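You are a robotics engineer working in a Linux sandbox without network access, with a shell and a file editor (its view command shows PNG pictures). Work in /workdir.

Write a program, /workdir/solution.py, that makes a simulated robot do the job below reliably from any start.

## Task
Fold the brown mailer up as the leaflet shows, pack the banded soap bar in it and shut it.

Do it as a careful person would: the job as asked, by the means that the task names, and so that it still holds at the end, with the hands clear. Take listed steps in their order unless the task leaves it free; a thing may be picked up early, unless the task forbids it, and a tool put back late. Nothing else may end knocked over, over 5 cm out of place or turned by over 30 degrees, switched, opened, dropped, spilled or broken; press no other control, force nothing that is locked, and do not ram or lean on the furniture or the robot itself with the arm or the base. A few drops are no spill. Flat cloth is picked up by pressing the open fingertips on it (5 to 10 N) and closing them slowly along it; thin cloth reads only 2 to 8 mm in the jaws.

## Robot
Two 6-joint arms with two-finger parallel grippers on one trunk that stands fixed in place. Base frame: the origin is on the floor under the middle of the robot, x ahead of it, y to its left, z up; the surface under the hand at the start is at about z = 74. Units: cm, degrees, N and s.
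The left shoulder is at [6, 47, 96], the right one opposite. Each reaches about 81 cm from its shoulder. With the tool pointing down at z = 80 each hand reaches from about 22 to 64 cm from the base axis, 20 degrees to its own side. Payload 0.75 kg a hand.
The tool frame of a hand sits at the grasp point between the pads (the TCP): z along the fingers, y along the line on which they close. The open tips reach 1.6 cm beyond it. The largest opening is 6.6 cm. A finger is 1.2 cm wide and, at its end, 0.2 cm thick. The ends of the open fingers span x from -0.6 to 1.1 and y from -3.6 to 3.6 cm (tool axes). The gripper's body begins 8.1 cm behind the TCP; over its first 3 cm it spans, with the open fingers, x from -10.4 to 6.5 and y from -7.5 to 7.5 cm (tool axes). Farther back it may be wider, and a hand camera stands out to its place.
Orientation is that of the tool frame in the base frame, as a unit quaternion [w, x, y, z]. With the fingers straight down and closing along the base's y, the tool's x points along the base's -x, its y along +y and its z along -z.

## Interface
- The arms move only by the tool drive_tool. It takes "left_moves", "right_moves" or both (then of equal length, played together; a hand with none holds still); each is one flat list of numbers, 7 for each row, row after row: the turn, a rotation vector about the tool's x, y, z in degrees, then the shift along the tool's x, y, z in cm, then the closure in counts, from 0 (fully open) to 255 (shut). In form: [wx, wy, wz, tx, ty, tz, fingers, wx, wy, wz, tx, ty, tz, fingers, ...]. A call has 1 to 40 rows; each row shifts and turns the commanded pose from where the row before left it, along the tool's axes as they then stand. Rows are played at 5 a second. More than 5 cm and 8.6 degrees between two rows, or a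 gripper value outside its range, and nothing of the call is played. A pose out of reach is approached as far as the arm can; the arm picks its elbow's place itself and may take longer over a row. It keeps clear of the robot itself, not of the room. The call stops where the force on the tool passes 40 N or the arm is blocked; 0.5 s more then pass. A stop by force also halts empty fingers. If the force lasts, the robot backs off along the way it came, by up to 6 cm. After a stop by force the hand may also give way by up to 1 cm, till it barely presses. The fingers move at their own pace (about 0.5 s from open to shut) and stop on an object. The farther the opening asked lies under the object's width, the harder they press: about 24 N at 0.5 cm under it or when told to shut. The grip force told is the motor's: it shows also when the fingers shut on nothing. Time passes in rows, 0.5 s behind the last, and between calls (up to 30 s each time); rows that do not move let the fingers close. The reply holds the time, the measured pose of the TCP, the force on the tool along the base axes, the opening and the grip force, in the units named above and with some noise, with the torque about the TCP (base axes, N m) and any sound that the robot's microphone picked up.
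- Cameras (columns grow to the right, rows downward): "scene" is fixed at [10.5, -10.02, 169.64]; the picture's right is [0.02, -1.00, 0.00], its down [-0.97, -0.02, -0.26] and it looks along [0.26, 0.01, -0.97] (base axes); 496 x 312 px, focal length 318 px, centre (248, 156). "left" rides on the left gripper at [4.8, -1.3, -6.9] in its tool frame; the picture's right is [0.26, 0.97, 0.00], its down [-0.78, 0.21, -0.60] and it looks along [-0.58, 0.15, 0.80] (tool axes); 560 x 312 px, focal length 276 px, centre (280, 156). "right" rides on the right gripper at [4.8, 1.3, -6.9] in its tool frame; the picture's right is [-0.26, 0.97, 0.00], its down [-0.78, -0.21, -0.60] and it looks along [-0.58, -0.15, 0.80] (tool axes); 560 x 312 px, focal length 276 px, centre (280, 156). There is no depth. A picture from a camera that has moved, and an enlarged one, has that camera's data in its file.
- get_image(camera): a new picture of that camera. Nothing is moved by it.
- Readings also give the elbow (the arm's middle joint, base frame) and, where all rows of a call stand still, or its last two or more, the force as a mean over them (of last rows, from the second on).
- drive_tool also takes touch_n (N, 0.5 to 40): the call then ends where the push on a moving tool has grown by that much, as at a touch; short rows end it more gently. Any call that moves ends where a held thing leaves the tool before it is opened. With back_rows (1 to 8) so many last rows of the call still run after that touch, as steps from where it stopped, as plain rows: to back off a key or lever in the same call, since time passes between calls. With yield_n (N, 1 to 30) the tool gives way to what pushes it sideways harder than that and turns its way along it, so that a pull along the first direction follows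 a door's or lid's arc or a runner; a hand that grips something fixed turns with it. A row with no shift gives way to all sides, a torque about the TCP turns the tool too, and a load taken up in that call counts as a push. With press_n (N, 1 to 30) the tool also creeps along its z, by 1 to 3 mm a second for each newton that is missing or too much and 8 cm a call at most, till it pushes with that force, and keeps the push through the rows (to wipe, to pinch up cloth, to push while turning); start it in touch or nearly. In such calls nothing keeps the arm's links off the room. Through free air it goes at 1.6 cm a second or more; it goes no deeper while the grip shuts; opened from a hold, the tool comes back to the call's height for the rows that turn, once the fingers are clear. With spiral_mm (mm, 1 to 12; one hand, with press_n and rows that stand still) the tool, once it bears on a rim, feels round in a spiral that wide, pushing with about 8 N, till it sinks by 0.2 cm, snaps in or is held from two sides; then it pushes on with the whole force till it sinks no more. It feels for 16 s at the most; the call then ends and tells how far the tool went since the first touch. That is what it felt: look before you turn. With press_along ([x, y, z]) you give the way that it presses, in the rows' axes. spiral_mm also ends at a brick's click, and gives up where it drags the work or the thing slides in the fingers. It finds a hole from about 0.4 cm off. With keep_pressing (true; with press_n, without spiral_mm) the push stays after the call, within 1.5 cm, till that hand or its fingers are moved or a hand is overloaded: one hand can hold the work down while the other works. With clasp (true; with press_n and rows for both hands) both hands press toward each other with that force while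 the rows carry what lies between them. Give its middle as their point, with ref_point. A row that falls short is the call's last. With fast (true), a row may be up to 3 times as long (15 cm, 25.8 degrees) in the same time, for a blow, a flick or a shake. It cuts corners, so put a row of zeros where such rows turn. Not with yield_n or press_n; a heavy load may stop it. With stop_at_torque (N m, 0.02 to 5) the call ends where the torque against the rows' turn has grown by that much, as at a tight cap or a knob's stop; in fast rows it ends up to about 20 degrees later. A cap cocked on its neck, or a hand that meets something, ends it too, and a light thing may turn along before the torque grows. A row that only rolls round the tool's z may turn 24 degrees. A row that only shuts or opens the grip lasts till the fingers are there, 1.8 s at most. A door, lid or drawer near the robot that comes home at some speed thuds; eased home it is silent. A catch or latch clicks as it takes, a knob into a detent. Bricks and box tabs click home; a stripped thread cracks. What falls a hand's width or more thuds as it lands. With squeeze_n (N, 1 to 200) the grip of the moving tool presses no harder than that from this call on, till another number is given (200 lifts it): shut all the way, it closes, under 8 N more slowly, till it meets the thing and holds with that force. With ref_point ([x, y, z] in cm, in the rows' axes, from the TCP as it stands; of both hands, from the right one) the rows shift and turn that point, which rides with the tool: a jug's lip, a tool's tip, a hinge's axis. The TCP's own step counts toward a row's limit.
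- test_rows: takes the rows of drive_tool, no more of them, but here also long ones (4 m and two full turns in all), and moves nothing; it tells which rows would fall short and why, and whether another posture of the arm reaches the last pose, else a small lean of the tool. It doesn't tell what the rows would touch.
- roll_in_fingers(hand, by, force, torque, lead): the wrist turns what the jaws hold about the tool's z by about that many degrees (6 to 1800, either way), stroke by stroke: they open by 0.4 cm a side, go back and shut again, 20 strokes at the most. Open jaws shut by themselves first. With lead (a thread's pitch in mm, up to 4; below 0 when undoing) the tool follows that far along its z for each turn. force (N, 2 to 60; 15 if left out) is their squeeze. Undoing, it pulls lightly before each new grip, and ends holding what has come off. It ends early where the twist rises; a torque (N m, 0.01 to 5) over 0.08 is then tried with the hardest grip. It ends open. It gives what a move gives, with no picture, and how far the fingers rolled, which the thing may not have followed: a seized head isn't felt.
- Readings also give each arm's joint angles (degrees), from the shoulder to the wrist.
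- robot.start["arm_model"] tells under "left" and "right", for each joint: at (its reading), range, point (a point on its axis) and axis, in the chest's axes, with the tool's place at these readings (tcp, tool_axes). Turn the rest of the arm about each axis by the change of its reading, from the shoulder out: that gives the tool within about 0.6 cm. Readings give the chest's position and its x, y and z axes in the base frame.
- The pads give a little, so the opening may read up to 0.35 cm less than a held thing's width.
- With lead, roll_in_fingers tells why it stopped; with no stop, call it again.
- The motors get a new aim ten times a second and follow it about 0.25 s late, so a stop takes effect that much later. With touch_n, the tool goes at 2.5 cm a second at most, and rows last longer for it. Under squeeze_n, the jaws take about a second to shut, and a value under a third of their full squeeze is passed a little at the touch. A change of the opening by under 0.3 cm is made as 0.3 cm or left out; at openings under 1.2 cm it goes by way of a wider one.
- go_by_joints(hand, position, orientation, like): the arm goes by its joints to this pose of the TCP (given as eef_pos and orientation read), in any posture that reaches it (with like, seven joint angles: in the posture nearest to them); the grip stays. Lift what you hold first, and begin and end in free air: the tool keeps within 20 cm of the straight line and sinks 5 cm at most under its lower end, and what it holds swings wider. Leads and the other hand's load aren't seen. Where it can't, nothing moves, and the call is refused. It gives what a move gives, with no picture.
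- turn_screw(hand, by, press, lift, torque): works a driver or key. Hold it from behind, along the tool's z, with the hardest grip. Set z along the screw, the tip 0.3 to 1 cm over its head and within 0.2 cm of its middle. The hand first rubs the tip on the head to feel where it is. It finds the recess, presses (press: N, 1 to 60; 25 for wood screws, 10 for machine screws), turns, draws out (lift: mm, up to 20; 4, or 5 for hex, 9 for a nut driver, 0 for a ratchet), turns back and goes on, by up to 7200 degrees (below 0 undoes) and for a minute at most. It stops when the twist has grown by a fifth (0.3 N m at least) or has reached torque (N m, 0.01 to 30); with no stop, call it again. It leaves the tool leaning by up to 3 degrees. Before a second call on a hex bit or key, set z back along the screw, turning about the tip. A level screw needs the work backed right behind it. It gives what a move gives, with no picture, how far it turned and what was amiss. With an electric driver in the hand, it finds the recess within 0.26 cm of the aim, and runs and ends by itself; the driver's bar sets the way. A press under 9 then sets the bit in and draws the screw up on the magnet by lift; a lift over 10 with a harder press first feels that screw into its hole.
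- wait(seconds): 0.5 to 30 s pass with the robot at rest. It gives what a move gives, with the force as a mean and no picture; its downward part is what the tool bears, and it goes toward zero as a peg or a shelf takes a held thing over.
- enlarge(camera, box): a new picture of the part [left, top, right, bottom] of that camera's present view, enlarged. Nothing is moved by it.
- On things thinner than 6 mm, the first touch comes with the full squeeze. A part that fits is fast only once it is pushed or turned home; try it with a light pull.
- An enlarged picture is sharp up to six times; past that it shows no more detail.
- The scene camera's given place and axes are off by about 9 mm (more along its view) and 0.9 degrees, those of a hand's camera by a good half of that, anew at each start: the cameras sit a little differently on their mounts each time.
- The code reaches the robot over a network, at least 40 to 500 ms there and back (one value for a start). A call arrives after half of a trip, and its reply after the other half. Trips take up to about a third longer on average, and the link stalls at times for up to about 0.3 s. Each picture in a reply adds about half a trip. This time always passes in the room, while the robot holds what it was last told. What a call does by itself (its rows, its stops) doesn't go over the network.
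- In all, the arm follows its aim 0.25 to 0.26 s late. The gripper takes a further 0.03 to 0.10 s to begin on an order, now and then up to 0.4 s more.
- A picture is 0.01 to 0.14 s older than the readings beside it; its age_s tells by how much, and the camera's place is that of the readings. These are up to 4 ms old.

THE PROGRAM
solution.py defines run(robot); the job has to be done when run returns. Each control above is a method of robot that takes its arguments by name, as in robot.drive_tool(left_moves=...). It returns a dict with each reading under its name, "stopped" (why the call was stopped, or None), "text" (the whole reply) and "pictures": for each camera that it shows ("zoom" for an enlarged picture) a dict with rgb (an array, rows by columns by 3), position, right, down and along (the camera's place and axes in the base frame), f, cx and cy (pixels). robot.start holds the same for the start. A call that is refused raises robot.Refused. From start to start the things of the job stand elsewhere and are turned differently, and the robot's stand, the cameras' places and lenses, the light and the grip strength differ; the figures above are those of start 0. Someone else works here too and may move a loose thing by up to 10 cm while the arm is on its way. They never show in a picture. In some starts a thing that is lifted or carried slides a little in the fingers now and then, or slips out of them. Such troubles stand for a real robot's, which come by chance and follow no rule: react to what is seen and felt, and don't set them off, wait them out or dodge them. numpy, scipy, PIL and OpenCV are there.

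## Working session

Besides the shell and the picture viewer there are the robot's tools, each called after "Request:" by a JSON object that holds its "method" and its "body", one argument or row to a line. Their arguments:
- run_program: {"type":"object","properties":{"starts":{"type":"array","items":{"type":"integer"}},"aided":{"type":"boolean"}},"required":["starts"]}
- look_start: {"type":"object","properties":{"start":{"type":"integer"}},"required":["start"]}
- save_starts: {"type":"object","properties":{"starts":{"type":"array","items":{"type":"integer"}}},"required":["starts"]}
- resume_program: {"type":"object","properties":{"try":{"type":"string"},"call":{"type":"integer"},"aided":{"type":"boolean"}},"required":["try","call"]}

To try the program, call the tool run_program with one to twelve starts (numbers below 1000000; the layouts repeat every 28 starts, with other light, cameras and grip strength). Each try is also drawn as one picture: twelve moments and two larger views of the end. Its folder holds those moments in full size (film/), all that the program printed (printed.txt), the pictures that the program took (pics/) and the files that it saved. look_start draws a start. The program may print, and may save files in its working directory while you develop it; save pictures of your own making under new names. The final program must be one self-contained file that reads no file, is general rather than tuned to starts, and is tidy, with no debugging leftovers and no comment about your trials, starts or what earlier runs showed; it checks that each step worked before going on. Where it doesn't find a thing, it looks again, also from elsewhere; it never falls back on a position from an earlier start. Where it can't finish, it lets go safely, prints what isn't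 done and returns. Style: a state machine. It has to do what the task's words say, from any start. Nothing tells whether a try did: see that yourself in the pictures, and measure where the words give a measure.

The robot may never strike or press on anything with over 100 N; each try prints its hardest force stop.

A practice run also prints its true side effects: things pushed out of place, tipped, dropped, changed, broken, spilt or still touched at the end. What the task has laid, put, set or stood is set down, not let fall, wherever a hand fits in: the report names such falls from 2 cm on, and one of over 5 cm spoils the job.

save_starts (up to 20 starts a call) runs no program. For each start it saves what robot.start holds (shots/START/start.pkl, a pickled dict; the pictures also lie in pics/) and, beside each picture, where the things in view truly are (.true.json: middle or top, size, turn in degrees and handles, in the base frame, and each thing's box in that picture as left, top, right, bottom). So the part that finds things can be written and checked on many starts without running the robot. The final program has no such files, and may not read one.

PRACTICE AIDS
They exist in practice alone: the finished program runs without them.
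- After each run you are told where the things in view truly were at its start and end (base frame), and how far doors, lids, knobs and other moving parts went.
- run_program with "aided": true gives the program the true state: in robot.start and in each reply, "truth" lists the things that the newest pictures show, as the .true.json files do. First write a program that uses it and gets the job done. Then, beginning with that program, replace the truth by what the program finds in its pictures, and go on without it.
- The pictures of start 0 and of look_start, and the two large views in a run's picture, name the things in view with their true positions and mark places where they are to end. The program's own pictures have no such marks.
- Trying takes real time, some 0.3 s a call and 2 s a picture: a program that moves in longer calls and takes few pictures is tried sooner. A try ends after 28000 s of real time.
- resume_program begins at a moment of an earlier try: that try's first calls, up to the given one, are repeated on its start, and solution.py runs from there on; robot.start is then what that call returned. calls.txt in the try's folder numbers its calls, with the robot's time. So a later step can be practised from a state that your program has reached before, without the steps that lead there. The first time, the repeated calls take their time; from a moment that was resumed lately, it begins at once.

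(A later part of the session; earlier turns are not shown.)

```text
truly, parts that move: brown mailer right inner wall turns from 90 (shut) to 0 (open) degrees: -0 at the start, -0 to 111.4 on the way, 98.9 at the end; brown mailer right wall top turns from 90 (shut) to 0 (open) degrees: -0 at the start, -0.3 to 98.3 on the way, 80.2 at the end; brown mailer right outer wall turns from 90 (shut) to 0 (open) degrees: -0 at the start, -0.2 to 90.5 on the way, 89.6 at the end; brown mailer right front ear turns from 90 (shut) to 0 (open) degrees: -0 at the start, -6.1 to 150.1 on the way, 89.4 at the end; brown mailer right back ear turns from 90 (shut) to 0 (open) degrees: 0 at the start, -29.3 to 140 on the way, 89.5 at the end; brown mailer left outer wall turns from 90 (shut) to 0 (open) degrees: -0 at the start, -0 to 90.5 on the way, 89.5 at the end; brown mailer left front ear turns from 90 (shut) to 0 (open) degrees: -0 at the start, -6.1 to 147.4 on the way, 89.4 at the end; brown mailer left wall top turns from 90 (shut) to 0 (open) degrees: -0 at the start, -0 to 97.9 on the way, 82.6 at the end
the soap bar is packed and the mailer is shut

start 425: the program ran to its end; ended at 1399 s after 620 calls; force stops 0; side effects: none; picture: runs/151_start425/film.png
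truly, at the start (base frame, cm): brown mailer middle [32.4, -4.2, 74.1], turned -85.0 degrees; banded soap bar middle [46.8, -27.5, 75.5], turned 14.0 degrees; brown mailer inside top [32.8, -4.1, 74.3], turned -85.0 degrees; brown mailer left outer wall middle [31.4, 7.4, 74.1], turned to -0.0 degrees (shut 90.0, open 0.0); brown mailer left back ear middle [39.2, 7.2, 74.1], turned to 0.0 degrees (shut 90.0, open 0.0); brown mailer left wall top middle [31.1, 10.5, 74.1], turned to -0.0 degrees (shut 90.0, open 0.0); brown mailer left inner wall middle [30.8, 13.4, 74.1], turned to -0.0 degrees (shut 90.0, open 0.0); brown mailer left front ear middle [23.7, 5.8, 74.1], turned to -0.0 degrees (shut 90.0, open 0.0); brown mailer back wall middle [40.3, -3.5, 74.1], turned to -0.0 degrees (shut 90.0, open 0.0); brown mailer left lid wing middle [47.2, 6.8, 74.1], turned to 0.0 degrees (shut 90.0, open 0.0); brown mailer front wall middle [24.5, -4.9, 74.1], turned to 0.0 degrees (shut 90.0, open 0.0); brown mailer lid middle [48.0, -2.8, 74.1], turned to -0.0 degrees (shut 90.0, open 0.0); brown mailer right inner wall middle [33.9, -21.8, 74.1], turned to -0.0 degrees (shut 90.0, open 0.0); brown mailer right back ear middle [41.0, -14.2, 74.1], turned to 0.0 degrees (shut 90.0, open 0.0); brown mailer right wall top middle [33.6, -18.8, 74.1], turned to -0.0 degrees (shut 90.0, open 0.0); brown mailer right outer wall middle [33.4, -15.7, 74.1], turned to -0.0 degrees (shut 90.0, open 0.0)
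truly, at the end (base frame, cm): brown mailer middle [32.0, -3.5, 74.1], turned -90.0 degrees; guest soap middle [32.8, -37.0, 76.7], turned -92.0 degrees; guest soap middle [26.8, -37.0, 76.7], turned -87.0 degrees; guest soap middle [38.8, -37.0, 76.7], turned -88.0 degrees; brown mailer right wall top middle [32.1, -12.0, 79.7], turned to 80.6 degrees (shut 90.0, open 0.0); guest soap middle [44.8, -37.0, 76.7], turned -93.0 degrees; brown mailer right outer wall middle [32.1, -12.4, 76.9], turned to 89.6 degrees (shut 90.0, open 0.0); brown mailer right inner wall middle [32.1, -11.7, 77.1], turned to 98.5 degrees (shut 90.0, open 0.0); brown mailer right lid wing middle [32.1, -11.1, 77.4], turned to 94.0 degrees (shut 90.0, open 0.0); brown mailer left wall top middle [32.0, 5.0, 79.7], turned to 80.3 degrees (shut 90.0, open 0.0); brown mailer left outer wall middle [32.0, 5.3, 76.9], turned to 89.6 degrees (shut 90.0, open 0.0); brown mailer lid middle [32.1, -3.5, 79.4], turned to 91.3 degrees (shut 90.0, open 0.0); brown mailer left inner wall middle [32.0, 4.6, 77.1], turned to 98.9 degrees (shut 90.0, open 0.0); brown mailer front wall middle [26.9, -3.5, 76.9], turned to 89.1 degrees (shut 90.0, open 0.0); brown mailer tuck flap middle [27.2, -3.5, 76.8], turned to 88.2 degrees (shut 90.0, open 0.0); brown mailer back wall middle [37.1, -3.5, 76.9], turned to 91.4 degrees (shut 90.0, open 0.0)
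truly, parts that move: brown mailer left outer wall turns from 90 (shut) to 0 (open) degrees: -0 at the start, -0 to 90.5 on the way, 89.6 at the end; brown mailer left back ear turns from 90 (shut) to 0 (open) degrees: 0 at the start, -28.6 to 139.6 on the way, 89.5 at the end; brown mailer left wall top turns from 90 (shut) to 0 (open) degrees: -0 at the start, -0 to 98 on the way, 80.3 at the end; brown mailer left inner wall turns from 90 (shut) to 0 (open) degrees: -0 at the start, -0 to 110.7 on the way, 98.9 at the end; brown mailer left front ear turns from 90 (shut) to 0 (open) degrees: -0 at the start, -12 to 149.1 on the way, 89.4 at the end; brown mailer back wall turns from 90 (shut) to 0 (open) degrees: -0 at the start, -0 to 148.5 on the way, 91.4 at the end; brown mailer left lid wing turns from 90 (shut) to 0 (open) degrees: 0 at the start, -0.9 to 168.6 on the way, 95.3 at the end; brown mailer front wall turns from 90 (shut) to 0 (open) degrees: 0 at the start, 0 to 140.5 on the way, 89.1 at the end
the soap bar is packed and the mailer is shut

start 426: the program ran to its end; ended at 1549 s after 700 calls; force stops 0; side effects: none; picture: runs/151_start426/film.png
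truly, at the start (base frame, cm): brown mailer middle [36.9, -3.6, 74.1], turned -101.0 degrees; banded soap bar middle [39.4, -32.4, 75.5], turned 11.0 degrees; brown mailer inside top [37.2, -3.7, 74.3], turned -101.0 degrees; guest soap middle [38.8, -42.0, 76.7], turned -88.0 degrees; guest soap middle [44.8, -42.0, 76.7], turned -93.0 degrees; guest soap middle [32.8, -42.0, 76.7], turned -92.0 degrees; guest soap middle [26.8, -42.0, 76.7], turned -87.0 degrees; brown mailer right inner wall middle [33.4, -20.9, 74.1], turned to -0.0 degrees (shut 90.0, open 0.0); brown mailer left front ear middle [31.3, 8.4, 74.1], turned to -0.0 degrees (shut 90.0, open 0.0); brown mailer front wall middle [29.1, -2.1, 74.1], turned to 0.0 degrees (shut 90.0, open 0.0); brown mailer right wall top middle [34.0, -18.0, 74.1], turned to -0.0 degrees (shut 90.0, open 0.0); brown mailer left outer wall middle [39.1, 7.8, 74.1], turned to -0.0 degrees (shut 90.0, open 0.0); brown mailer right back ear middle [42.4, -15.6, 74.1], turned to 0.0 degrees (shut 90.0, open 0.0); brown mailer left wall top middle [39.7, 10.8, 74.1], turned to -0.0 degrees (shut 90.0, open 0.0); brown mailer right lid wing middle [50.3, -16.2, 74.1], turned to 0.0 degrees (shut 90.0, open 0.0); washcloth middle [34.1, -62.7, 76.0], its own corners [[35.4, -62.5, 74.5], [42.9, -70.9, 74.5], [22.1, -62.0, 74.5], [34.6, -48.8, 74.6]], 40% lying open
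truly, at the end (base frame, cm): brown mailer middle [33.4, -5.7, 74.1], turned -89.0 degrees; banded soap bar middle [33.3, -6.0, 75.8], turned 89.0 degrees; brown mailer inside top [33.8, -5.7, 74.3], turned -89.0 degrees; brown mailer right wall top middle [33.5, -14.2, 79.7], turned to 82.5 degrees (shut 90.0, open 0.0); brown mailer right lid wing middle [42.3, -15.3, 83.3], turned to -1.5 degrees (shut 90.0, open 0.0); brown mailer left wall top middle [33.3, 2.8, 79.7], turned to 80.4 degrees (shut 90.0, open 0.0); brown mailer right outer wall middle [33.5, -14.6, 76.9], turned to 89.5 degrees (shut 90.0, open 0.0); brown mailer right inner wall middle [33.5, -13.9, 77.1], turned to 96.6 degrees (shut 90.0, open 0.0); brown mailer left lid wing middle [42.0, 4.1, 83.3], turned to -0.5 degrees (shut 90.0, open 0.0); brown mailer left outer wall middle [33.3, 3.1, 76.9], turned to 89.6 degrees (shut 90.0, open 0.0); brown mailer left inner wall middle [33.3, 2.4, 77.1], turned to 98.8 degrees (shut 90.0, open 0.0); brown mailer tuck flap middle [44.5, -5.6, 89.0], turned to 67.6 degrees (shut 90.0, open 0.0); brown mailer lid middle [42.1, -5.6, 83.3], turned to -43.3 degrees (shut 90.0, open 0.0); brown mailer front wall middle [28.2, -5.8, 76.9], turned to 89.6 degrees (shut 90.0, open 0.0); guest soap middle [26.8, -42.0, 76.7], turned -87.0 degrees; guest soap middle [32.8, -42.0, 76.7], turned -92.0 degrees
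truly, parts that move: brown mailer right inner wall turns from 90 (shut) to 0 (open) degrees: -0 at the start, -0 to 111 on the way, 96.6 at the end; brown mailer left front ear turns from 90 (shut) to 0 (open) degrees: -0 at the start, -7.9 to 148.9 on the way, 89.4 at the end; brown mailer front wall turns from 90 (shut) to 0 (open) degrees: 0 at the start, 0 to 138.5 on the way, 89.6 at the end; brown mailer right wall top turns from 90 (shut) to 0 (open) degrees: -0 at the start, -0.3 to 98.5 on the way, 82.5 at the end; brown mailer left outer wall turns from 90 (shut) to 0 (open) degrees: -0 at the start, -0 to 90.5 on the way, 89.6 at the end; brown mailer right back ear turns from 90 (shut) to 0 (open) degrees: 0 at the start, -29.1 to 142.8 on the way, 89.4 at the end; brown mailer left wall top turns from 90 (shut) to 0 (open) degrees: -0 at the start, -0 to 98.1 on the way, 80.4 at the end; brown mailer right lid wing turns from 90 (shut) to 0 (open) degrees: 0 at the start, -7.6 to 1.6 on the way, -1.5 at the end
fold the tuck flap: the right hand did not get hold of the card
fold the tuck flap: the right hand did not get hold of the card
fold the tuck flap: the right hand did not get hold of the card
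fold the tuck flap: the right hand did not get hold of the card
fold the tuck flap: the right hand did not get hold of the card
fold the tuck flap: the right hand did not get hold of the card
not done: fold the tuck flap, turn the wings in, fold the right wing, fold the left wing, bring the lid forward, shut the lid

start 427: the program ran to its end; ended at 1136 s after 554 calls; force stops 0; side effects: none; picture: runs/151_start427/film.png
truly, at the start (base frame, cm): brown mailer middle [26.8, -5.1, 74.1], turned -92.0 degrees; banded soap bar middle [35.8, -32.7, 75.5], turned 170.0 degrees; brown mailer inside top [27.2, -5.1, 74.3], turned -92.0 degrees; guest soap middle [38.8, -42.0, 76.7], turned -88.0 degrees; guest soap middle [44.8, -42.0, 76.7], turned -93.0 degrees; guest soap middle [32.8, -42.0, 76.7], turned -92.0 degrees; guest soap middle [26.8, -42.0, 76.7], turned -87.0 degrees; brown mailer left outer wall middle [27.1, 6.5, 74.1], turned to -0.0 degrees (shut 90.0, open 0.0); brown mailer left back ear middle [34.9, 5.4, 74.1], turned to 0.0 degrees (shut 90.0, open 0.0); brown mailer left wall top middle [27.2, 9.6, 74.1], turned to -0.0 degrees (shut 90.0, open 0.0); brown mailer left inner wall middle [27.3, 12.6, 74.1], turned to -0.0 degrees (shut 90.0, open 0.0); brown mailer left front ear middle [19.4, 5.9, 74.1], turned to -0.0 degrees (shut 90.0, open 0.0); brown mailer back wall middle [34.7, -5.3, 74.1], turned to -0.0 degrees (shut 90.0, open 0.0); brown mailer front wall middle [19.0, -4.9, 74.1], turned to -0.0 degrees (shut 90.0, open 0.0); brown mailer left lid wing middle [42.8, 4.2, 74.1], turned to 0.0 degrees (shut 90.0, open 0.0); brown mailer lid middle [42.5, -5.5, 74.1], turned to -0.0 degrees (shut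 90.0, open 0.0)
truly, at the end (base frame, cm): guest soap middle [32.8, -42.0, 76.7], turned -92.0 degrees; guest soap middle [26.8, -42.0, 76.7], turned -87.0 degrees; guest soap middle [38.8, -42.0, 76.7], turned -88.0 degrees; brown mailer right wall top middle [33.2, -15.5, 79.7], turned to 81.1 degrees (shut 90.0, open 0.0); guest soap middle [44.8, -42.0, 76.7], turned -93.0 degrees; brown mailer right outer wall middle [33.2, -15.9, 76.9], turned to 89.6 degrees (shut 90.0, open 0.0); brown mailer right inner wall middle [33.2, -15.1, 77.1], turned to 98.0 degrees (shut 90.0, open 0.0); brown mailer right lid wing middle [33.3, -14.5, 77.4], turned to 94.8 degrees (shut 90.0, open 0.0); brown mailer left wall top middle [33.1, 1.5, 79.7], turned to 81.0 degrees (shut 90.0, open 0.0); brown mailer left outer wall middle [33.1, 1.8, 76.9], turned to 89.6 degrees (shut 90.0, open 0.0); brown mailer left inner wall middle [33.1, 1.1, 77.1], turned to 98.1 degrees (shut 90.0, open 0.0); brown mailer lid middle [33.2, -7.0, 79.4], turned to 91.3 degrees (shut 90.0, open 0.0); brown mailer tuck flap middle [28.3, -7.0, 76.8], turned to 88.2 degrees (shut 90.0, open 0.0); brown mailer front wall middle [28.0, -7.0, 76.9], turned to 89.1 degrees (shut 90.0, open 0.0); brown mailer back wall middle [38.3, -7.0, 76.9], turned to 91.3 degrees (shut 90.0, open 0.0); washcloth middle [34.1, -62.7, 76.0], its own corners [[35.4, -62.5, 74.5], [42.8, -70.9, 74.5], [22.0, -62.0, 74.5], [34.5, -48.8, 74.6]], 40% lying open
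truly, parts that move: brown mailer left outer wall turns from 90 (shut) to 0 (open) degrees: -0 at the start, -0 to 90.5 on the way, 89.6 at the end; brown mailer left back ear turns from 90 (shut) to 0 (open) degrees: 0 at the start, -36 to 138.5 on the way, 89.5 at the end; brown mailer left wall top turns from 90 (shut) to 0 (open) degrees: -0 at the start, -0 to 96.9 on the way, 81 at the end; brown mailer left inner wall turns from 90 (shut) to 0 (open) degrees: -0 at the start, -0 to 110 on the way, 98.1 at the end; brown mailer left front ear turns from 90 (shut) to 0 (open) degrees: -0 at the start, -5.8 to 149.9 on the way, 89.4 at the end; brown mailer back wall turns from 90 (shut) to 0 (open) degrees: -0 at the start, -0 to 150.2 on the way, 91.3 at the end; brown mailer front wall turns from 90 (shut) to 0 (open) degrees: -0 at the start, -0 to 137.5 on the way, 89.1 at the end; brown mailer left lid wing turns from 90 (shut) to 0 (open) degrees: 0 at the start, -0.1 to 162.6 on the way, 93.3 at the end
the soap bar is packed and the mailer is shut

start 428: the program ran to its end; ended at 1278 s after 600 calls; force stops 0; side effects: none; picture: runs/151_start428/film.png
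truly, at the start (base frame, cm): brown mailer middle [34.1, -1.8, 74.1], turned -106.0 degrees; banded soap bar middle [29.1, -28.4, 75.5], turned 2.0 degrees; brown mailer inside top [34.5, -1.9, 74.3], turned -106.0 degrees; brown mailer left outer wall middle [37.3, 9.3, 74.1], turned to -0.0 degrees (shut 90.0, open 0.0); brown mailer left front ear middle [29.6, 10.7, 74.1], turned to -0.0 degrees (shut 90.0, open 0.0); brown mailer left wall top middle [38.2, 12.3, 74.1], turned to -0.0 degrees (shut 90.0, open 0.0); brown mailer front wall middle [26.5, 0.4, 74.1], turned to 0.0 degrees (shut 90.0, open 0.0); brown mailer left inner wall middle [39.0, 15.1, 74.1], turned to -0.0 degrees (shut 90.0, open 0.0); brown mailer left back ear middle [44.5, 6.3, 74.1], turned to 0.0 degrees (shut 90.0, open 0.0); brown mailer back wall middle [41.7, -4.1, 74.1], turned to -0.0 degrees (shut 90.0, open 0.0); brown mailer left lid wing middle [51.9, 3.0, 74.1], turned to 0.0 degrees (shut 90.0, open 0.0); brown mailer lid middle [49.1, -6.2, 74.1], turned to -0.0 degrees (shut 90.0, open 0.0); brown mailer right front ear middle [23.6, -9.9, 74.1], turned to -0.0 degrees (shut 90.0, open 0.0); brown mailer right inner wall middle [29.1, -18.8, 74.1], turned to -0.0 degrees (shut 90.0, open 0.0); brown mailer right outer wall middle [30.8, -13.0, 74.1], turned to -0.0 degrees (shut 90.0, open 0.0); guest soap middle [32.8, -37.0, 76.7], turned -92.0 degrees
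truly, at the end (base frame, cm): brown mailer middle [32.9, -3.5, 74.1], turned -90.0 degrees; guest soap middle [32.8, -37.0, 76.7], turned -92.0 degrees; guest soap middle [26.8, -37.0, 76.7], turned -87.0 degrees; guest soap middle [38.8, -37.0, 76.7], turned -88.0 degrees; guest soap middle [44.8, -37.0, 76.7], turned -93.0 degrees; brown mailer right wall top middle [33.0, -12.0, 79.7], turned to 80.5 degrees (shut 90.0, open 0.0); brown mailer right outer wall middle [33.0, -12.3, 76.9], turned to 89.6 degrees (shut 90.0, open 0.0); brown mailer right inner wall middle [33.0, -11.6, 77.1], turned to 98.7 degrees (shut 90.0, open 0.0); brown mailer left wall top middle [32.9, 5.1, 79.7], turned to 82.2 degrees (shut 90.0, open 0.0); brown mailer left outer wall middle [32.9, 5.4, 76.9], turned to 89.5 degrees (shut 90.0, open 0.0); brown mailer lid middle [33.0, -3.5, 79.4], turned to 91.3 degrees (shut 90.0, open 0.0); brown mailer left inner wall middle [32.9, 4.7, 77.1], turned to 97.0 degrees (shut 90.0, open 0.0); brown mailer front wall middle [27.8, -3.5, 76.9], turned to 89.1 degrees (shut 90.0, open 0.0); brown mailer tuck flap middle [28.1, -3.5, 76.8], turned to 88.3 degrees (shut 90.0, open 0.0); brown mailer back wall middle [38.0, -3.4, 76.9], turned to 91.4 degrees (shut 90.0, open 0.0); washcloth middle [34.1, -57.7, 76.0], its own corners [[35.4, -57.5, 74.5], [42.8, -65.9, 74.5], [22.0, -57.0, 74.5], [34.5, -43.8, 74.6]], 40% lying open
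truly, parts that move: brown mailer left outer wall turns from 90 (shut) to 0 (open) degrees: -0 at the start, -0 to 90.5 on the way, 89.5 at the end; brown mailer left front ear turns from 90 (shut) to 0 (open) degrees: -0 at the start, -10.1 to 149.2 on the way, 89.4 at the end; brown mailer left wall top turns from 90 (shut) to 0 (open) degrees: -0 at the start, -0 to 97.7 on the way, 82.2 at the end; brown mailer front wall turns from 90 (shut) to 0 (open) degrees: 0 at the start, 0 to 139.6 on the way, 89.1 at the end; brown mailer left inner wall turns from 90 (shut) to 0 (open) degrees: -0 at the start, -0 to 111 on the way, 97 at the end; brown mailer left back ear turns from 90 (shut) to 0 (open) degrees: 0 at the start, -33.5 to 141.5 on the way, 89.5 at the end; brown mailer back wall turns from 90 (shut) to 0 (open) degrees: -0 at the start, -0 to 149.6 on the way, 91.4 at the end; brown mailer left lid wing turns from 90 (shut) to 0 (open) degrees: 0 at the start, -0.9 to 159.8 on the way, 91.5 at the end
the soap bar is packed and the mailer is shut

start 429: the program ran to its end; ended at 1179 s after 581 calls; force stops 0; side effects: none; picture: runs/151_start429/film.png
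truly, at the start (base frame, cm): brown mailer middle [33.7, 0.8, 74.1], turned -55.0 degrees; banded soap bar middle [41.2, -26.3, 75.5], turned -168.0 degrees; brown mailer inside top [34.0, 1.0, 74.3], turned -55.0 degrees; guest soap middle [44.8, -37.0, 76.7], turned -93.0 degrees; guest soap middle [38.8, -37.0, 76.7], turned -88.0 degrees; guest soap middle [32.8, -37.0, 76.7], turned -92.0 degrees; guest soap middle [26.8, -37.0, 76.7], turned -87.0 degrees; brown mailer right inner wall middle [43.8, -13.7, 74.1], turned to -0.0 degrees (shut 90.0, open 0.0); brown mailer right wall top middle [42.1, -11.3, 74.1], turned to -0.0 degrees (shut 90.0, open 0.0); brown mailer left outer wall middle [27.1, 10.3, 74.1], turned to -0.0 degrees (shut 90.0, open 0.0); brown mailer left wall top middle [25.3, 12.9, 74.1], turned to -0.0 degrees (shut 90.0, open 0.0); brown mailer right front ear middle [33.4, -12.4, 74.1], turned to -0.0 degrees (shut 90.0, open 0.0); brown mailer left inner wall middle [23.6, 15.3, 74.1], turned to -0.0 degrees (shut 90.0, open 0.0); brown mailer left back ear middle [34.0, 14.0, 74.1], turned to 0.0 degrees (shut 90.0, open 0.0); brown mailer left front ear middle [21.2, 5.2, 74.1], turned to -0.0 degrees (shut 90.0, open 0.0); washcloth middle [34.1, -57.7, 76.0], its own corners [[35.4, -57.5, 74.5], [42.8, -65.9, 74.5], [22.0, -57.0, 74.5], [34.5, -43.8, 74.6]], 40% lying open
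truly, at the end (base frame, cm): guest soap middle [32.8, -37.0, 76.7], turned -92.0 degrees; guest soap middle [26.8, -37.0, 76.7], turned -87.0 degrees; guest soap middle [38.8, -37.0, 76.7], turned -88.0 degrees; guest soap middle [44.8, -37.0, 76.7], turned -93.0 degrees; brown mailer right wall top middle [32.5, -11.2, 79.7], turned to 80.9 degrees (shut 90.0, open 0.0); brown mailer right outer wall middle [32.4, -11.6, 76.9], turned to 89.6 degrees (shut 90.0, open 0.0); brown mailer right inner wall middle [32.5, -10.9, 77.1], turned to 98.2 degrees (shut 90.0, open 0.0); brown mailer right lid wing middle [32.6, -10.3, 77.4], turned to 93.7 degrees (shut 90.0, open 0.0); brown mailer left wall top middle [33.3, 5.8, 79.7], turned to 83.3 degrees (shut 90.0, open 0.0); brown mailer left outer wall middle [33.3, 6.1, 76.9], turned to 89.5 degrees (shut 90.0, open 0.0); brown mailer left inner wall middle [33.3, 5.4, 77.1], turned to 95.9 degrees (shut 90.0, open 0.0); brown mailer lid middle [32.9, -2.7, 79.4], turned to 91.3 degrees (shut 90.0, open 0.0); brown mailer back wall middle [38.0, -3.0, 76.9], turned to 91.3 degrees (shut 90.0, open 0.0); brown mailer front wall middle [27.7, -2.5, 76.9], turned to 89.1 degrees (shut 90.0, open 0.0); washcloth middle [34.1, -57.7, 76.0], its own corners [[35.4, -57.5, 74.5], [42.8, -65.9, 74.5], [22.0, -57.0, 74.5], [34.5, -43.8, 74.6]], 40% lying open
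truly, parts that move: brown mailer right inner wall turns from 90 (shut) to 0 (open) degrees: -0 at the start, -0 to 110.6 on the way, 98.2 at the end; brown mailer right wall top turns from 90 (shut) to 0 (open) degrees: -0 at the start, -0.3 to 98.4 on the way, 80.9 at the end; brown mailer left outer wall turns from 90 (shut) to 0 (open) degrees: -0 at the start, -0 to 90.5 on the way, 89.5 at the end; brown mailer left wall top turns from 90 (shut) to 0 (open) degrees: -0 at the start, -0 to 97.6 on the way, 83.3 at the end; brown mailer right front ear turns from 90 (shut) to 0 (open) degrees: -0 at the start, -4.6 to 145.6 on the way, 89.4 at the end; brown mailer left inner wall turns from 90 (shut) to 0 (open) degrees: -0 at the start, -0 to 109.7 on the way, 95.9 at the end; brown mailer left back ear turns from 90 (shut) to 0 (open) degrees: 0 at the start, -28.3 to 139 on the way, 89.5 at the end; brown mailer left front ear turns from 90 (shut) to 0 (open) degrees: -0 at the start, -4.6 to 150.2 on the way, 89.4 at the end
the soap bar is packed and the mailer is shut

start 430: the program ran to its end; ended at 1242 s after 595 calls; force stops 0; side effects: none; picture: runs/151_start430/film.png
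truly, at the start (base frame, cm): brown mailer middle [32.0, 3.1, 74.1], turned -71.0 degrees; banded soap bar middle [34.0, -23.9, 75.5], turned 14.0 degrees; brown mailer inside top [32.4, 3.2, 74.3], turned -71.0 degrees; brown mailer right inner wall middle [37.9, -13.6, 74.1], turned to -0.0 degrees (shut 90.0, open 0.0); brown mailer right wall top middle [36.9, -10.8, 74.1], turned to -0.0 degrees (shut 90.0, open 0.0); brown mailer right outer wall middle [35.9, -7.9, 74.1], turned to -0.0 degrees (shut 90.0, open 0.0); brown mailer back wall middle [39.5, 5.7, 74.1], turned to -0.0 degrees (shut 90.0, open 0.0); brown mailer left back ear middle [35.8, 15.8, 74.1], turned to 0.0 degrees (shut 90.0, open 0.0); brown mailer left outer wall middle [28.2, 14.0, 74.1], turned to -0.0 degrees (shut 90.0, open 0.0); guest soap middle [38.8, -32.0, 76.7], turned -88.0 degrees; brown mailer right front ear middle [28.2, -9.6, 74.1], turned to -0.0 degrees (shut 90.0, open 0.0); guest soap middle [32.8, -32.0, 76.7], turned -92.0 degrees; brown mailer left wall top middle [27.1, 16.9, 74.1], turned to -0.0 degrees (shut 90.0, open 0.0); guest soap middle [44.8, -32.0, 76.7], turned -93.0 degrees; brown mailer right back ear middle [42.9, -4.5, 74.1], turned to 0.0 degrees (shut 90.0, open 0.0); brown mailer left lid wing middle [43.6, 17.4, 74.1], turned to 0.0 degrees (shut 90.0, open 0.0)
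truly, at the end (base frame, cm): brown mailer middle [32.7, -1.1, 74.1], turned -91.0 degrees; guest soap middle [32.8, -32.0, 76.7], turned -92.0 degrees; guest soap middle [26.8, -32.0, 76.7], turned -87.0 degrees; guest soap middle [38.8, -32.0, 76.7], turned -88.0 degrees; guest soap middle [44.8, -32.0, 76.7], turned -93.0 degrees; brown mailer right wall top middle [32.6, -9.6, 79.7], turned to 80.5 degrees (shut 90.0, open 0.0); brown mailer right outer wall middle [32.6, -10.0, 76.9], turned to 89.6 degrees (shut 90.0, open 0.0); brown mailer right inner wall middle [32.6, -9.3, 77.1], turned to 98.6 degrees (shut 90.0, open 0.0); brown mailer right lid wing middle [32.7, -8.7, 77.4], turned to 94.1 degrees (shut 90.0, open 0.0); brown mailer left wall top middle [32.9, 7.4, 79.7], turned to 81.0 degrees (shut 90.0, open 0.0); brown mailer left outer wall middle [32.9, 7.7, 76.9], turned to 89.6 degrees (shut 90.0, open 0.0); brown mailer left inner wall middle [32.9, 7.0, 77.1], turned to 98.1 degrees (shut 90.0, open 0.0); brown mailer lid middle [32.8, -1.1, 79.4], turned to 91.3 degrees (shut 90.0, open 0.0); washcloth middle [34.1, -52.7, 76.0], its own corners [[35.4, -52.5, 74.5], [42.8, -60.9, 74.5], [22.0, -52.0, 74.5], [34.6, -38.8, 74.6]], 40% lying open; brown mailer tuck flap middle [27.8, -1.0, 76.8], turned to 88.2 degrees (shut 90.0, open 0.0); brown mailer front wall middle [27.5, -1.0, 76.9], turned to 89.1 degrees (shut 90.0, open 0.0)
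truly, parts that move: brown mailer right inner wall turns from 90 (shut) to 0 (open) degrees: -0 at the start, -0 to 111.4 on the way, 98.6 at the end; brown mailer right wall top turns from 90 (shut) to 0 (open) degrees: -0 at the start, -0.4 to 98.3 on the way, 80.5 at the end; brown mailer right outer wall turns from 90 (shut) to 0 (open) degrees: -0 at the start, -0.1 to 90.5 on the way, 89.6 at the end; brown mailer back wall turns from 90 (shut) to 0 (open) degrees: -0 at the start, -0 to 146.9 on the way, 91.3 at the end; brown mailer left back ear turns from 90 (shut) to 0 (open) degrees: 0 at the start, -25 to 138.4 on the way, 89.5 at the end; brown mailer left outer wall turns from 90 (shut) to 0 (open) degrees: -0 at the start, -0 to 90.5 on the way, 89.6 at the end; brown mailer right front ear turns from 90 (shut) to 0 (open) degrees: -0 at the start, -5.6 to 148 on the way, 89.4 at the end; brown mailer left wall top turns from 90 (shut) to 0 (open) degrees: -0 at the start, -0.1 to 96.3 on the way, 81 at the end
the soap bar is packed and the mailer is shut

start 431: the program ran to its end; ended at 1270 s after 644 calls; force stops 0; side effects: none; picture: runs/151_start431/film.png
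truly, at the start (base frame, cm): brown mailer middle [35.5, -3.7, 74.1], turned -120.0 degrees; banded soap bar middle [39.2, -31.0, 75.5], turned 34.0 degrees; brown mailer inside top [35.8, -3.9, 74.3], turned -120.0 degrees; guest soap middle [32.8, -42.0, 76.7], turned -92.0 degrees; guest soap middle [38.8, -42.0, 76.7], turned -88.0 degrees; guest soap middle [26.8, -42.0, 76.7], turned -87.0 degrees; guest soap middle [44.8, -42.0, 76.7], turned -93.0 degrees; brown mailer left front ear middle [34.1, 9.4, 74.1], turned to -0.0 degrees (shut 90.0, open 0.0); brown mailer left outer wall middle [41.3, 6.3, 74.1], turned to -0.0 degrees (shut 90.0, open 0.0); brown mailer front wall middle [28.7, 0.2, 74.1], turned to 0.0 degrees (shut 90.0, open 0.0); brown mailer left wall top middle [42.8, 9.0, 74.1], turned to -0.0 degrees (shut 90.0, open 0.0); brown mailer right back ear middle [36.8, -16.9, 74.1], turned to 0.0 degrees (shut 90.0, open 0.0); brown mailer right lid wing middle [44.2, -20.0, 74.1], turned to 0.0 degrees (shut 90.0, open 0.0); brown mailer right inner wall middle [26.6, -19.0, 74.1], turned to -0.0 degrees (shut 90.0, open 0.0); brown mailer right wall top middle [28.1, -16.4, 74.1], turned to -0.0 degrees (shut 90.0, open 0.0); brown mailer left inner wall middle [44.3, 11.6, 74.1], turned to -0.0 degrees (shut 90.0, open 0.0)
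truly, at the end (base frame, cm): guest soap middle [32.8, -42.0, 76.7], turned -92.0 degrees; guest soap middle [26.8, -42.0, 76.7], turned -87.0 degrees; guest soap middle [38.8, -42.0, 76.7], turned -88.0 degrees; guest soap middle [44.8, -42.0, 76.7], turned -93.0 degrees; brown mailer right wall top middle [32.7, -15.8, 79.7], turned to 81.4 degrees (shut 90.0, open 0.0); brown mailer right outer wall middle [32.7, -16.1, 76.9], turned to 89.6 degrees (shut 90.0, open 0.0); brown mailer right inner wall middle [32.7, -15.4, 77.1], turned to 97.8 degrees (shut 90.0, open 0.0); brown mailer left wall top middle [33.0, 1.3, 79.7], turned to 82.1 degrees (shut 90.0, open 0.0); brown mailer left outer wall middle [33.0, 1.6, 76.9], turned to 89.5 degrees (shut 90.0, open 0.0); brown mailer left inner wall middle [33.0, 0.9, 77.1], turned to 97.0 degrees (shut 90.0, open 0.0); brown mailer lid middle [32.9, -7.3, 79.4], turned to 91.4 degrees (shut 90.0, open 0.0); brown mailer tuck flap middle [28.0, -7.2, 76.8], turned to 88.1 degrees (shut 90.0, open 0.0); brown mailer front wall middle [27.7, -7.2, 76.9], turned to 89.2 degrees (shut 90.0, open 0.0); brown mailer back wall middle [37.9, -7.3, 76.9], turned to 91.3 degrees (shut 90.0, open 0.0); washcloth middle [34.1, -62.7, 76.0], its own corners [[35.4, -62.5, 74.5], [42.8, -70.9, 74.5], [22.0, -62.0, 74.5], [34.5, -48.8, 74.6]], 40% lying open
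truly, parts that move: brown mailer left front ear turns from 90 (shut) to 0 (open) degrees: -0 at the start, -11.5 to 148.9 on the way, 89.4 at the end; brown mailer left outer wall turns from 90 (shut) to 0 (open) degrees: -0 at the start, -0 to 90.5 on the way, 89.5 at the end; brown mailer front wall turns from 90 (shut) to 0 (open) degrees: 0 at the start, 0 to 140.2 on the way, 89.2 at the end; brown mailer left wall top turns from 90 (shut) to 0 (open) degrees: -0 at the start, -0 to 96.3 on the way, 82.1 at the end; brown mailer right back ear turns from 90 (shut) to 0 (open) degrees: 0 at the start, -29.2 to 141.9 on the way, 89.5 at the end; brown mailer right lid wing turns from 90 (shut) to 0 (open) degrees: 0 at the start, -0.5 to 161.9 on the way, 93.1 at the end; brown mailer right inner wall turns from 90 (shut) to 0 (open) degrees: -0 at the start, -0 to 110.6 on the way, 97.8 at the end; brown mailer right wall top turns from 90 (shut) to 0 (open) degrees: -0 at the start, -0.3 to 98.5 on the way, 81.4 at the end
the soap bar is packed and the mailer is shut

start 463: the program ran to its end; ended at 1182 s after 588 calls; force stops 0; side effects: none; picture: runs/151_start463/film.png
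truly, at the start (base frame, cm): brown mailer middle [42.1, 7.3, 74.1], turned -63.0 degrees; banded soap bar middle [62.3, -13.3, 75.5], turned 25.0 degrees; brown mailer inside top [42.5, 7.5, 74.3], turned -63.0 degrees; brown mailer right front ear middle [40.1, -5.8, 74.1], turned to -0.0 degrees (shut 90.0, open 0.0); brown mailer right inner wall middle [50.2, -8.4, 74.1], turned to -0.0 degrees (shut 90.0, open 0.0); brown mailer right wall top middle [48.8, -5.8, 74.1], turned to -0.0 degrees (shut 90.0, open 0.0); brown mailer right outer wall middle [47.4, -3.0, 74.1], turned to -0.0 degrees (shut 90.0, open 0.0); brown mailer left wall top middle [35.5, 20.4, 74.1], turned to -0.0 degrees (shut 90.0, open 0.0); brown mailer left outer wall middle [36.9, 17.7, 74.1], turned to -0.0 degrees (shut 90.0, open 0.0); brown mailer left inner wall middle [34.1, 23.1, 74.1], turned to -0.0 degrees (shut 90.0, open 0.0); brown mailer front wall middle [35.1, 3.8, 74.1], turned to 0.0 degrees (shut 90.0, open 0.0); brown mailer left back ear middle [44.2, 20.4, 74.1], turned to 0.0 degrees (shut 90.0, open 0.0); brown mailer left front ear middle [30.4, 13.4, 74.1], turned to -0.0 degrees (shut 90.0, open 0.0); brown mailer right back ear middle [53.9, 1.3, 74.1], turned to 0.0 degrees (shut 90.0, open 0.0); brown mailer back wall middle [49.2, 10.9, 74.1], turned to -0.0 degrees (shut 90.0, open 0.0); brown mailer left lid wing middle [51.7, 23.1, 74.1], turned to 0.0 degrees (shut 90.0, open 0.0)
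truly, at the end (base frame, cm): brown mailer right wall top middle [34.6, -0.4, 79.7], turned to 80.7 degrees (shut 90.0, open 0.0); brown mailer left wall top middle [37.1, 16.5, 79.7], turned to 80.2 degrees (shut 90.0, open 0.0); brown mailer right outer wall middle [34.6, -0.7, 76.9], turned to 89.6 degrees (shut 90.0, open 0.0); brown mailer left outer wall middle [37.1, 16.8, 76.9], turned to 89.6 degrees (shut 90.0, open 0.0); brown mailer right inner wall middle [34.7, 0.0, 77.1], turned to 98.4 degrees (shut 90.0, open 0.0); brown mailer left inner wall middle [37.0, 16.1, 77.1], turned to 99.0 degrees (shut 90.0, open 0.0); brown mailer right lid wing middle [34.8, 0.4, 77.4], turned to 90.1 degrees (shut 90.0, open 0.0); brown mailer lid middle [35.9, 8.1, 79.4], turned to 91.3 degrees (shut 90.0, open 0.0); brown mailer back wall middle [40.9, 7.3, 76.9], turned to 91.4 degrees (shut 90.0, open 0.0); brown mailer front wall middle [30.7, 8.8, 76.9], turned to 89.1 degrees (shut 90.0, open 0.0); brown mailer tuck flap middle [31.0, 8.8, 76.8], turned to 88.2 degrees (shut 90.0, open 0.0); guest soap middle [66.3, -21.4, 76.7], turned -42.0 degrees; guest soap middle [70.6, -17.1, 76.7], turned -47.0 degrees; guest soap middle [74.8, -12.9, 76.7], turned -43.0 degrees
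truly, parts that move: brown mailer right front ear turns from 90 (shut) to 0 (open) degrees: -0 at the start, -11.2 to 147 on the way, 89.4 at the end; brown mailer right inner wall turns from 90 (shut) to 0 (open) degrees: -0 at the start, -0 to 109.7 on the way, 98.4 at the end; brown mailer right wall top turns from 90 (shut) to 0 (open) degrees: -0 at the start, -0.3 to 98.3 on the way, 80.7 at the end; brown mailer right outer wall turns from 90 (shut) to 0 (open) degrees: -0 at the start, -0.2 to 90.5 on the way, 89.6 at the end; brown mailer left wall top turns from 90 (shut) to 0 (open) degrees: -0 at the start, -0 to 94.4 on the way, 80.2 at the end; brown mailer left outer wall turns from 90 (shut) to 0 (open) degrees: -0 at the start, -0 to 90.5 on the way, 89.6 at the end; brown mailer left inner wall turns from 90 (shut) to 0 (open) degrees: -0 at the start, -0.1 to 111.3 on the way, 99 at the end; brown mailer front wall turns from 90 (shut) to 0 (open) degrees: 0 at the start, 0 to 140.1 on the way, 89.1 at the end
the soap bar is packed and the mailer is shut

start 475: the program ran to its end; ended at 1514 s after 610 calls; force stops 0; side effects: none; picture: runs/151_start475/film.png
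truly, at the start (base frame, cm): brown mailer middle [39.6, 7.7, 74.1], turned -55.0 degrees; banded soap bar middle [64.4, -12.1, 75.5], turned -128.0 degrees; brown mailer inside top [40.0, 7.9, 74.3], turned -55.0 degrees; brown mailer left front ear middle [27.1, 12.1, 74.1], turned to -0.0 degrees (shut 90.0, open 0.0); brown mailer left outer wall middle [33.0, 17.2, 74.1], turned to -0.0 degrees (shut 90.0, open 0.0); brown mailer front wall middle [33.2, 3.2, 74.1], turned to 0.0 degrees (shut 90.0, open 0.0); brown mailer left wall top middle [31.2, 19.7, 74.1], turned to -0.0 degrees (shut 90.0, open 0.0); brown mailer left inner wall middle [29.5, 22.2, 74.1], turned to -0.0 degrees (shut 90.0, open 0.0); brown mailer left back ear middle [39.9, 20.9, 74.1], turned to 0.0 degrees (shut 90.0, open 0.0); brown mailer back wall middle [46.1, 12.2, 74.1], turned to -0.0 degrees (shut 90.0, open 0.0); brown mailer right front ear middle [39.4, -5.6, 74.1], turned to -0.0 degrees (shut 90.0, open 0.0); brown mailer right outer wall middle [46.2, -1.8, 74.1], turned to -0.0 degrees (shut 90.0, open 0.0); brown mailer left lid wing middle [47.0, 24.6, 74.1], turned to 0.0 degrees (shut 90.0, open 0.0); brown mailer right wall top middle [48.0, -4.4, 74.1], turned to -0.0 degrees (shut 90.0, open 0.0); brown mailer right back ear middle [52.1, 3.3, 74.1], turned to 0.0 degrees (shut 90.0, open 0.0); brown mailer lid middle [52.5, 16.6, 74.1], turned to -0.0 degrees (shut 90.0, open 0.0)
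truly, at the end (base frame, cm): brown mailer right wall top middle [34.5, -1.4, 79.7], turned to 81.0 degrees (shut 90.0, open 0.0); brown mailer left wall top middle [36.9, 15.5, 79.7], turned to 80.6 degrees (shut 90.0, open 0.0); brown mailer right outer wall middle [34.4, -1.7, 76.9], turned to 89.6 degrees (shut 90.0, open 0.0); brown mailer left outer wall middle [36.9, 15.8, 76.9], turned to 89.6 degrees (shut 90.0, open 0.0); brown mailer right inner wall middle [34.5, -1.0, 77.1], turned to 98.1 degrees (shut 90.0, open 0.0); brown mailer right lid wing middle [34.7, -0.6, 77.4], turned to 90.0 degrees (shut 90.0, open 0.0); brown mailer left inner wall middle [36.8, 15.1, 77.1], turned to 98.6 degrees (shut 90.0, open 0.0); brown mailer lid middle [35.7, 7.1, 79.4], turned to 91.3 degrees (shut 90.0, open 0.0); brown mailer back wall middle [40.7, 6.3, 76.9], turned to 91.4 degrees (shut 90.0, open 0.0); brown mailer front wall middle [30.6, 7.8, 76.9], turned to 89.1 degrees (shut 90.0, open 0.0); guest soap middle [66.2, -21.4, 76.7], turned -41.0 degrees; guest soap middle [70.6, -17.1, 76.7], turned -47.0 degrees; mailer leaflet middle [77.7, 34.8, 87.3], turned -49.0 degrees; guest soap middle [74.8, -12.9, 76.7], turned -43.0 degrees
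truly, parts that move: brown mailer left front ear turns from 90 (shut) to 0 (open) degrees: -0 at the start, -10.1 to 145 on the way, 89.4 at the end; brown mailer left outer wall turns from 90 (shut) to 0 (open) degrees: -0 at the start, -1.6 to 90.5 on the way, 89.6 at the end; brown mailer front wall turns from 90 (shut) to 0 (open) degrees: 0 at the start, 0 to 139.6 on the way, 89.1 at the end; brown mailer left wall top turns from 90 (shut) to 0 (open) degrees: -0 at the start, -1.3 to 97.3 on the way, 80.6 at the end; brown mailer left inner wall turns from 90 (shut) to 0 (open) degrees: -0 at the start, -1 to 111.1 on the way, 98.6 at the end; brown mailer left back ear turns from 90 (shut) to 0 (open) degrees: 0 at the start, -33.4 to 140.4 on the way, 89.5 at the end; brown mailer back wall turns from 90 (shut) to 0 (open) degrees: -0 at the start, -0 to 149.5 on the way, 91.4 at the end; brown mailer right front ear turns from 90 (shut) to 0 (open) degrees: -0 at the start, -10.1 to 147.2 on the way, 89.4 at the end
the soap bar is packed and the mailer is shut
```

```bash
cd /workdir; ls; ls runs/151_start422 runs/151_start422/pics | head -100; cat runs/151_start422/printed.txt | tail -30; wc -l dev/*.py solution.py
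```

```text
__pycache__
dev
ed.py
final_130.py
final_141.py
final_145.py
final_151.py
geo1.py
last.sh
mf.sh
mk.py
mk.sh
mock.py
old
pics
pry.sh
rect.py
res.py
runs
sheet.py
shots
solution.py
start0
runs/151_start422:
calls.txt
film
film.png
pics
printed.txt
solution.py

runs/151_start422/pics:
000_left.json
000_left.png
000_right.json
000_right.png
000_scene.json
000_scene.png
002_zoom.json
002_zoom.png
005_left.json
005_left.png
007_left.json
007_left.png
010_left.json
010_left.png
012_left.json
012_left.png
015_left.json
015_left.png
017_left.json
017_left.png
020_left.json
020_left.png
022_left.json
022_left.png
025_left.json
025_left.png
028_left.json
028_left.png
030_left.json
030_left.png
033_zoom.json
033_zoom.png
035_right.json
035_right.png
038_right.json
038_right.png
040_right.json
040_right.png
043_right.json
043_right.png
045_right.json
045_right.png
047_right.json
047_right.png
050_right.json
050_right.png
052_right.json
052_right.png
055_right.json
055_right.png
058_right.json
058_right.png
060_right.json
060_right.png
063_zoom.json
063_zoom.png
064_zoom.json
064_zoom.png
067_left.json
067_left.png
068_right.json
068_right.png
069_zoom.json
069_zoom.png
072_left.json
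072_left.png
073_right.json
073_right.png
074_zoom.json
074_zoom.png
082_left.json
082_left.png
083_right.json
083_right.png
084_zoom.json
084_zoom.png
095_left.json
095_left.png
096_right.json
096_right.png
097_zoom.json
097_zoom.png
101_left.json
101_left.png
102_right.json
102_right.png
103_zoom.json
103_zoom.png
118_left.json
118_left.png
119_right.json
pack the soap bar: the soap bar has been moved
pack the soap bar: the soap bar is not seen lying within reach
pack the soap bar: the soap bar is not seen lying within reach
pack the soap bar: the soap bar is not seen lying within reach
pack the soap bar: the soap bar is not seen lying within reach
pack the soap bar: the soap bar is not seen lying within reach
pack the soap bar: the soap bar is not seen lying within reach
not done: pack the soap bar, fold the tuck flap, turn the wings in, fold the right wing, fold the left wing, bring the lid forward, shut the lid
    16 dev/an1.py
    26 dev/an2.py
    42 dev/an3.py
    29 dev/an4.py
    22 dev/an5.py
   107 dev/box.py
    48 dev/carryscan.py
    51 dev/coll.py
   411 dev/core.py
   119 dev/dbg.py
    10 dev/e1.py
    28 dev/e10.py
    16 dev/e11.py
    19 dev/e2.py
    12 dev/e3.py
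    32 dev/e4.py
    28 dev/e5.py
    21 dev/e6.py
    28 dev/e7.py
    29 dev/e8.py
    20 dev/e9.py
    44 dev/earscan.py
     7 dev/exp.py
    20 dev/holdscan.py
    33 dev/kin.py
   112 dev/lib0.py
    14 dev/lk.py
    51 dev/reachscan.py
    30 dev/rebuild.py
    24 dev/scan.py
   382 dev/see.py
    45 dev/soapplan.py
    28 dev/soapscan.py
   951 dev/task.py
   594 dev/task_v1.py
    18 dev/topdata.py
    71 dev/vis0.py
  1823 solution.py
  5361 total
```

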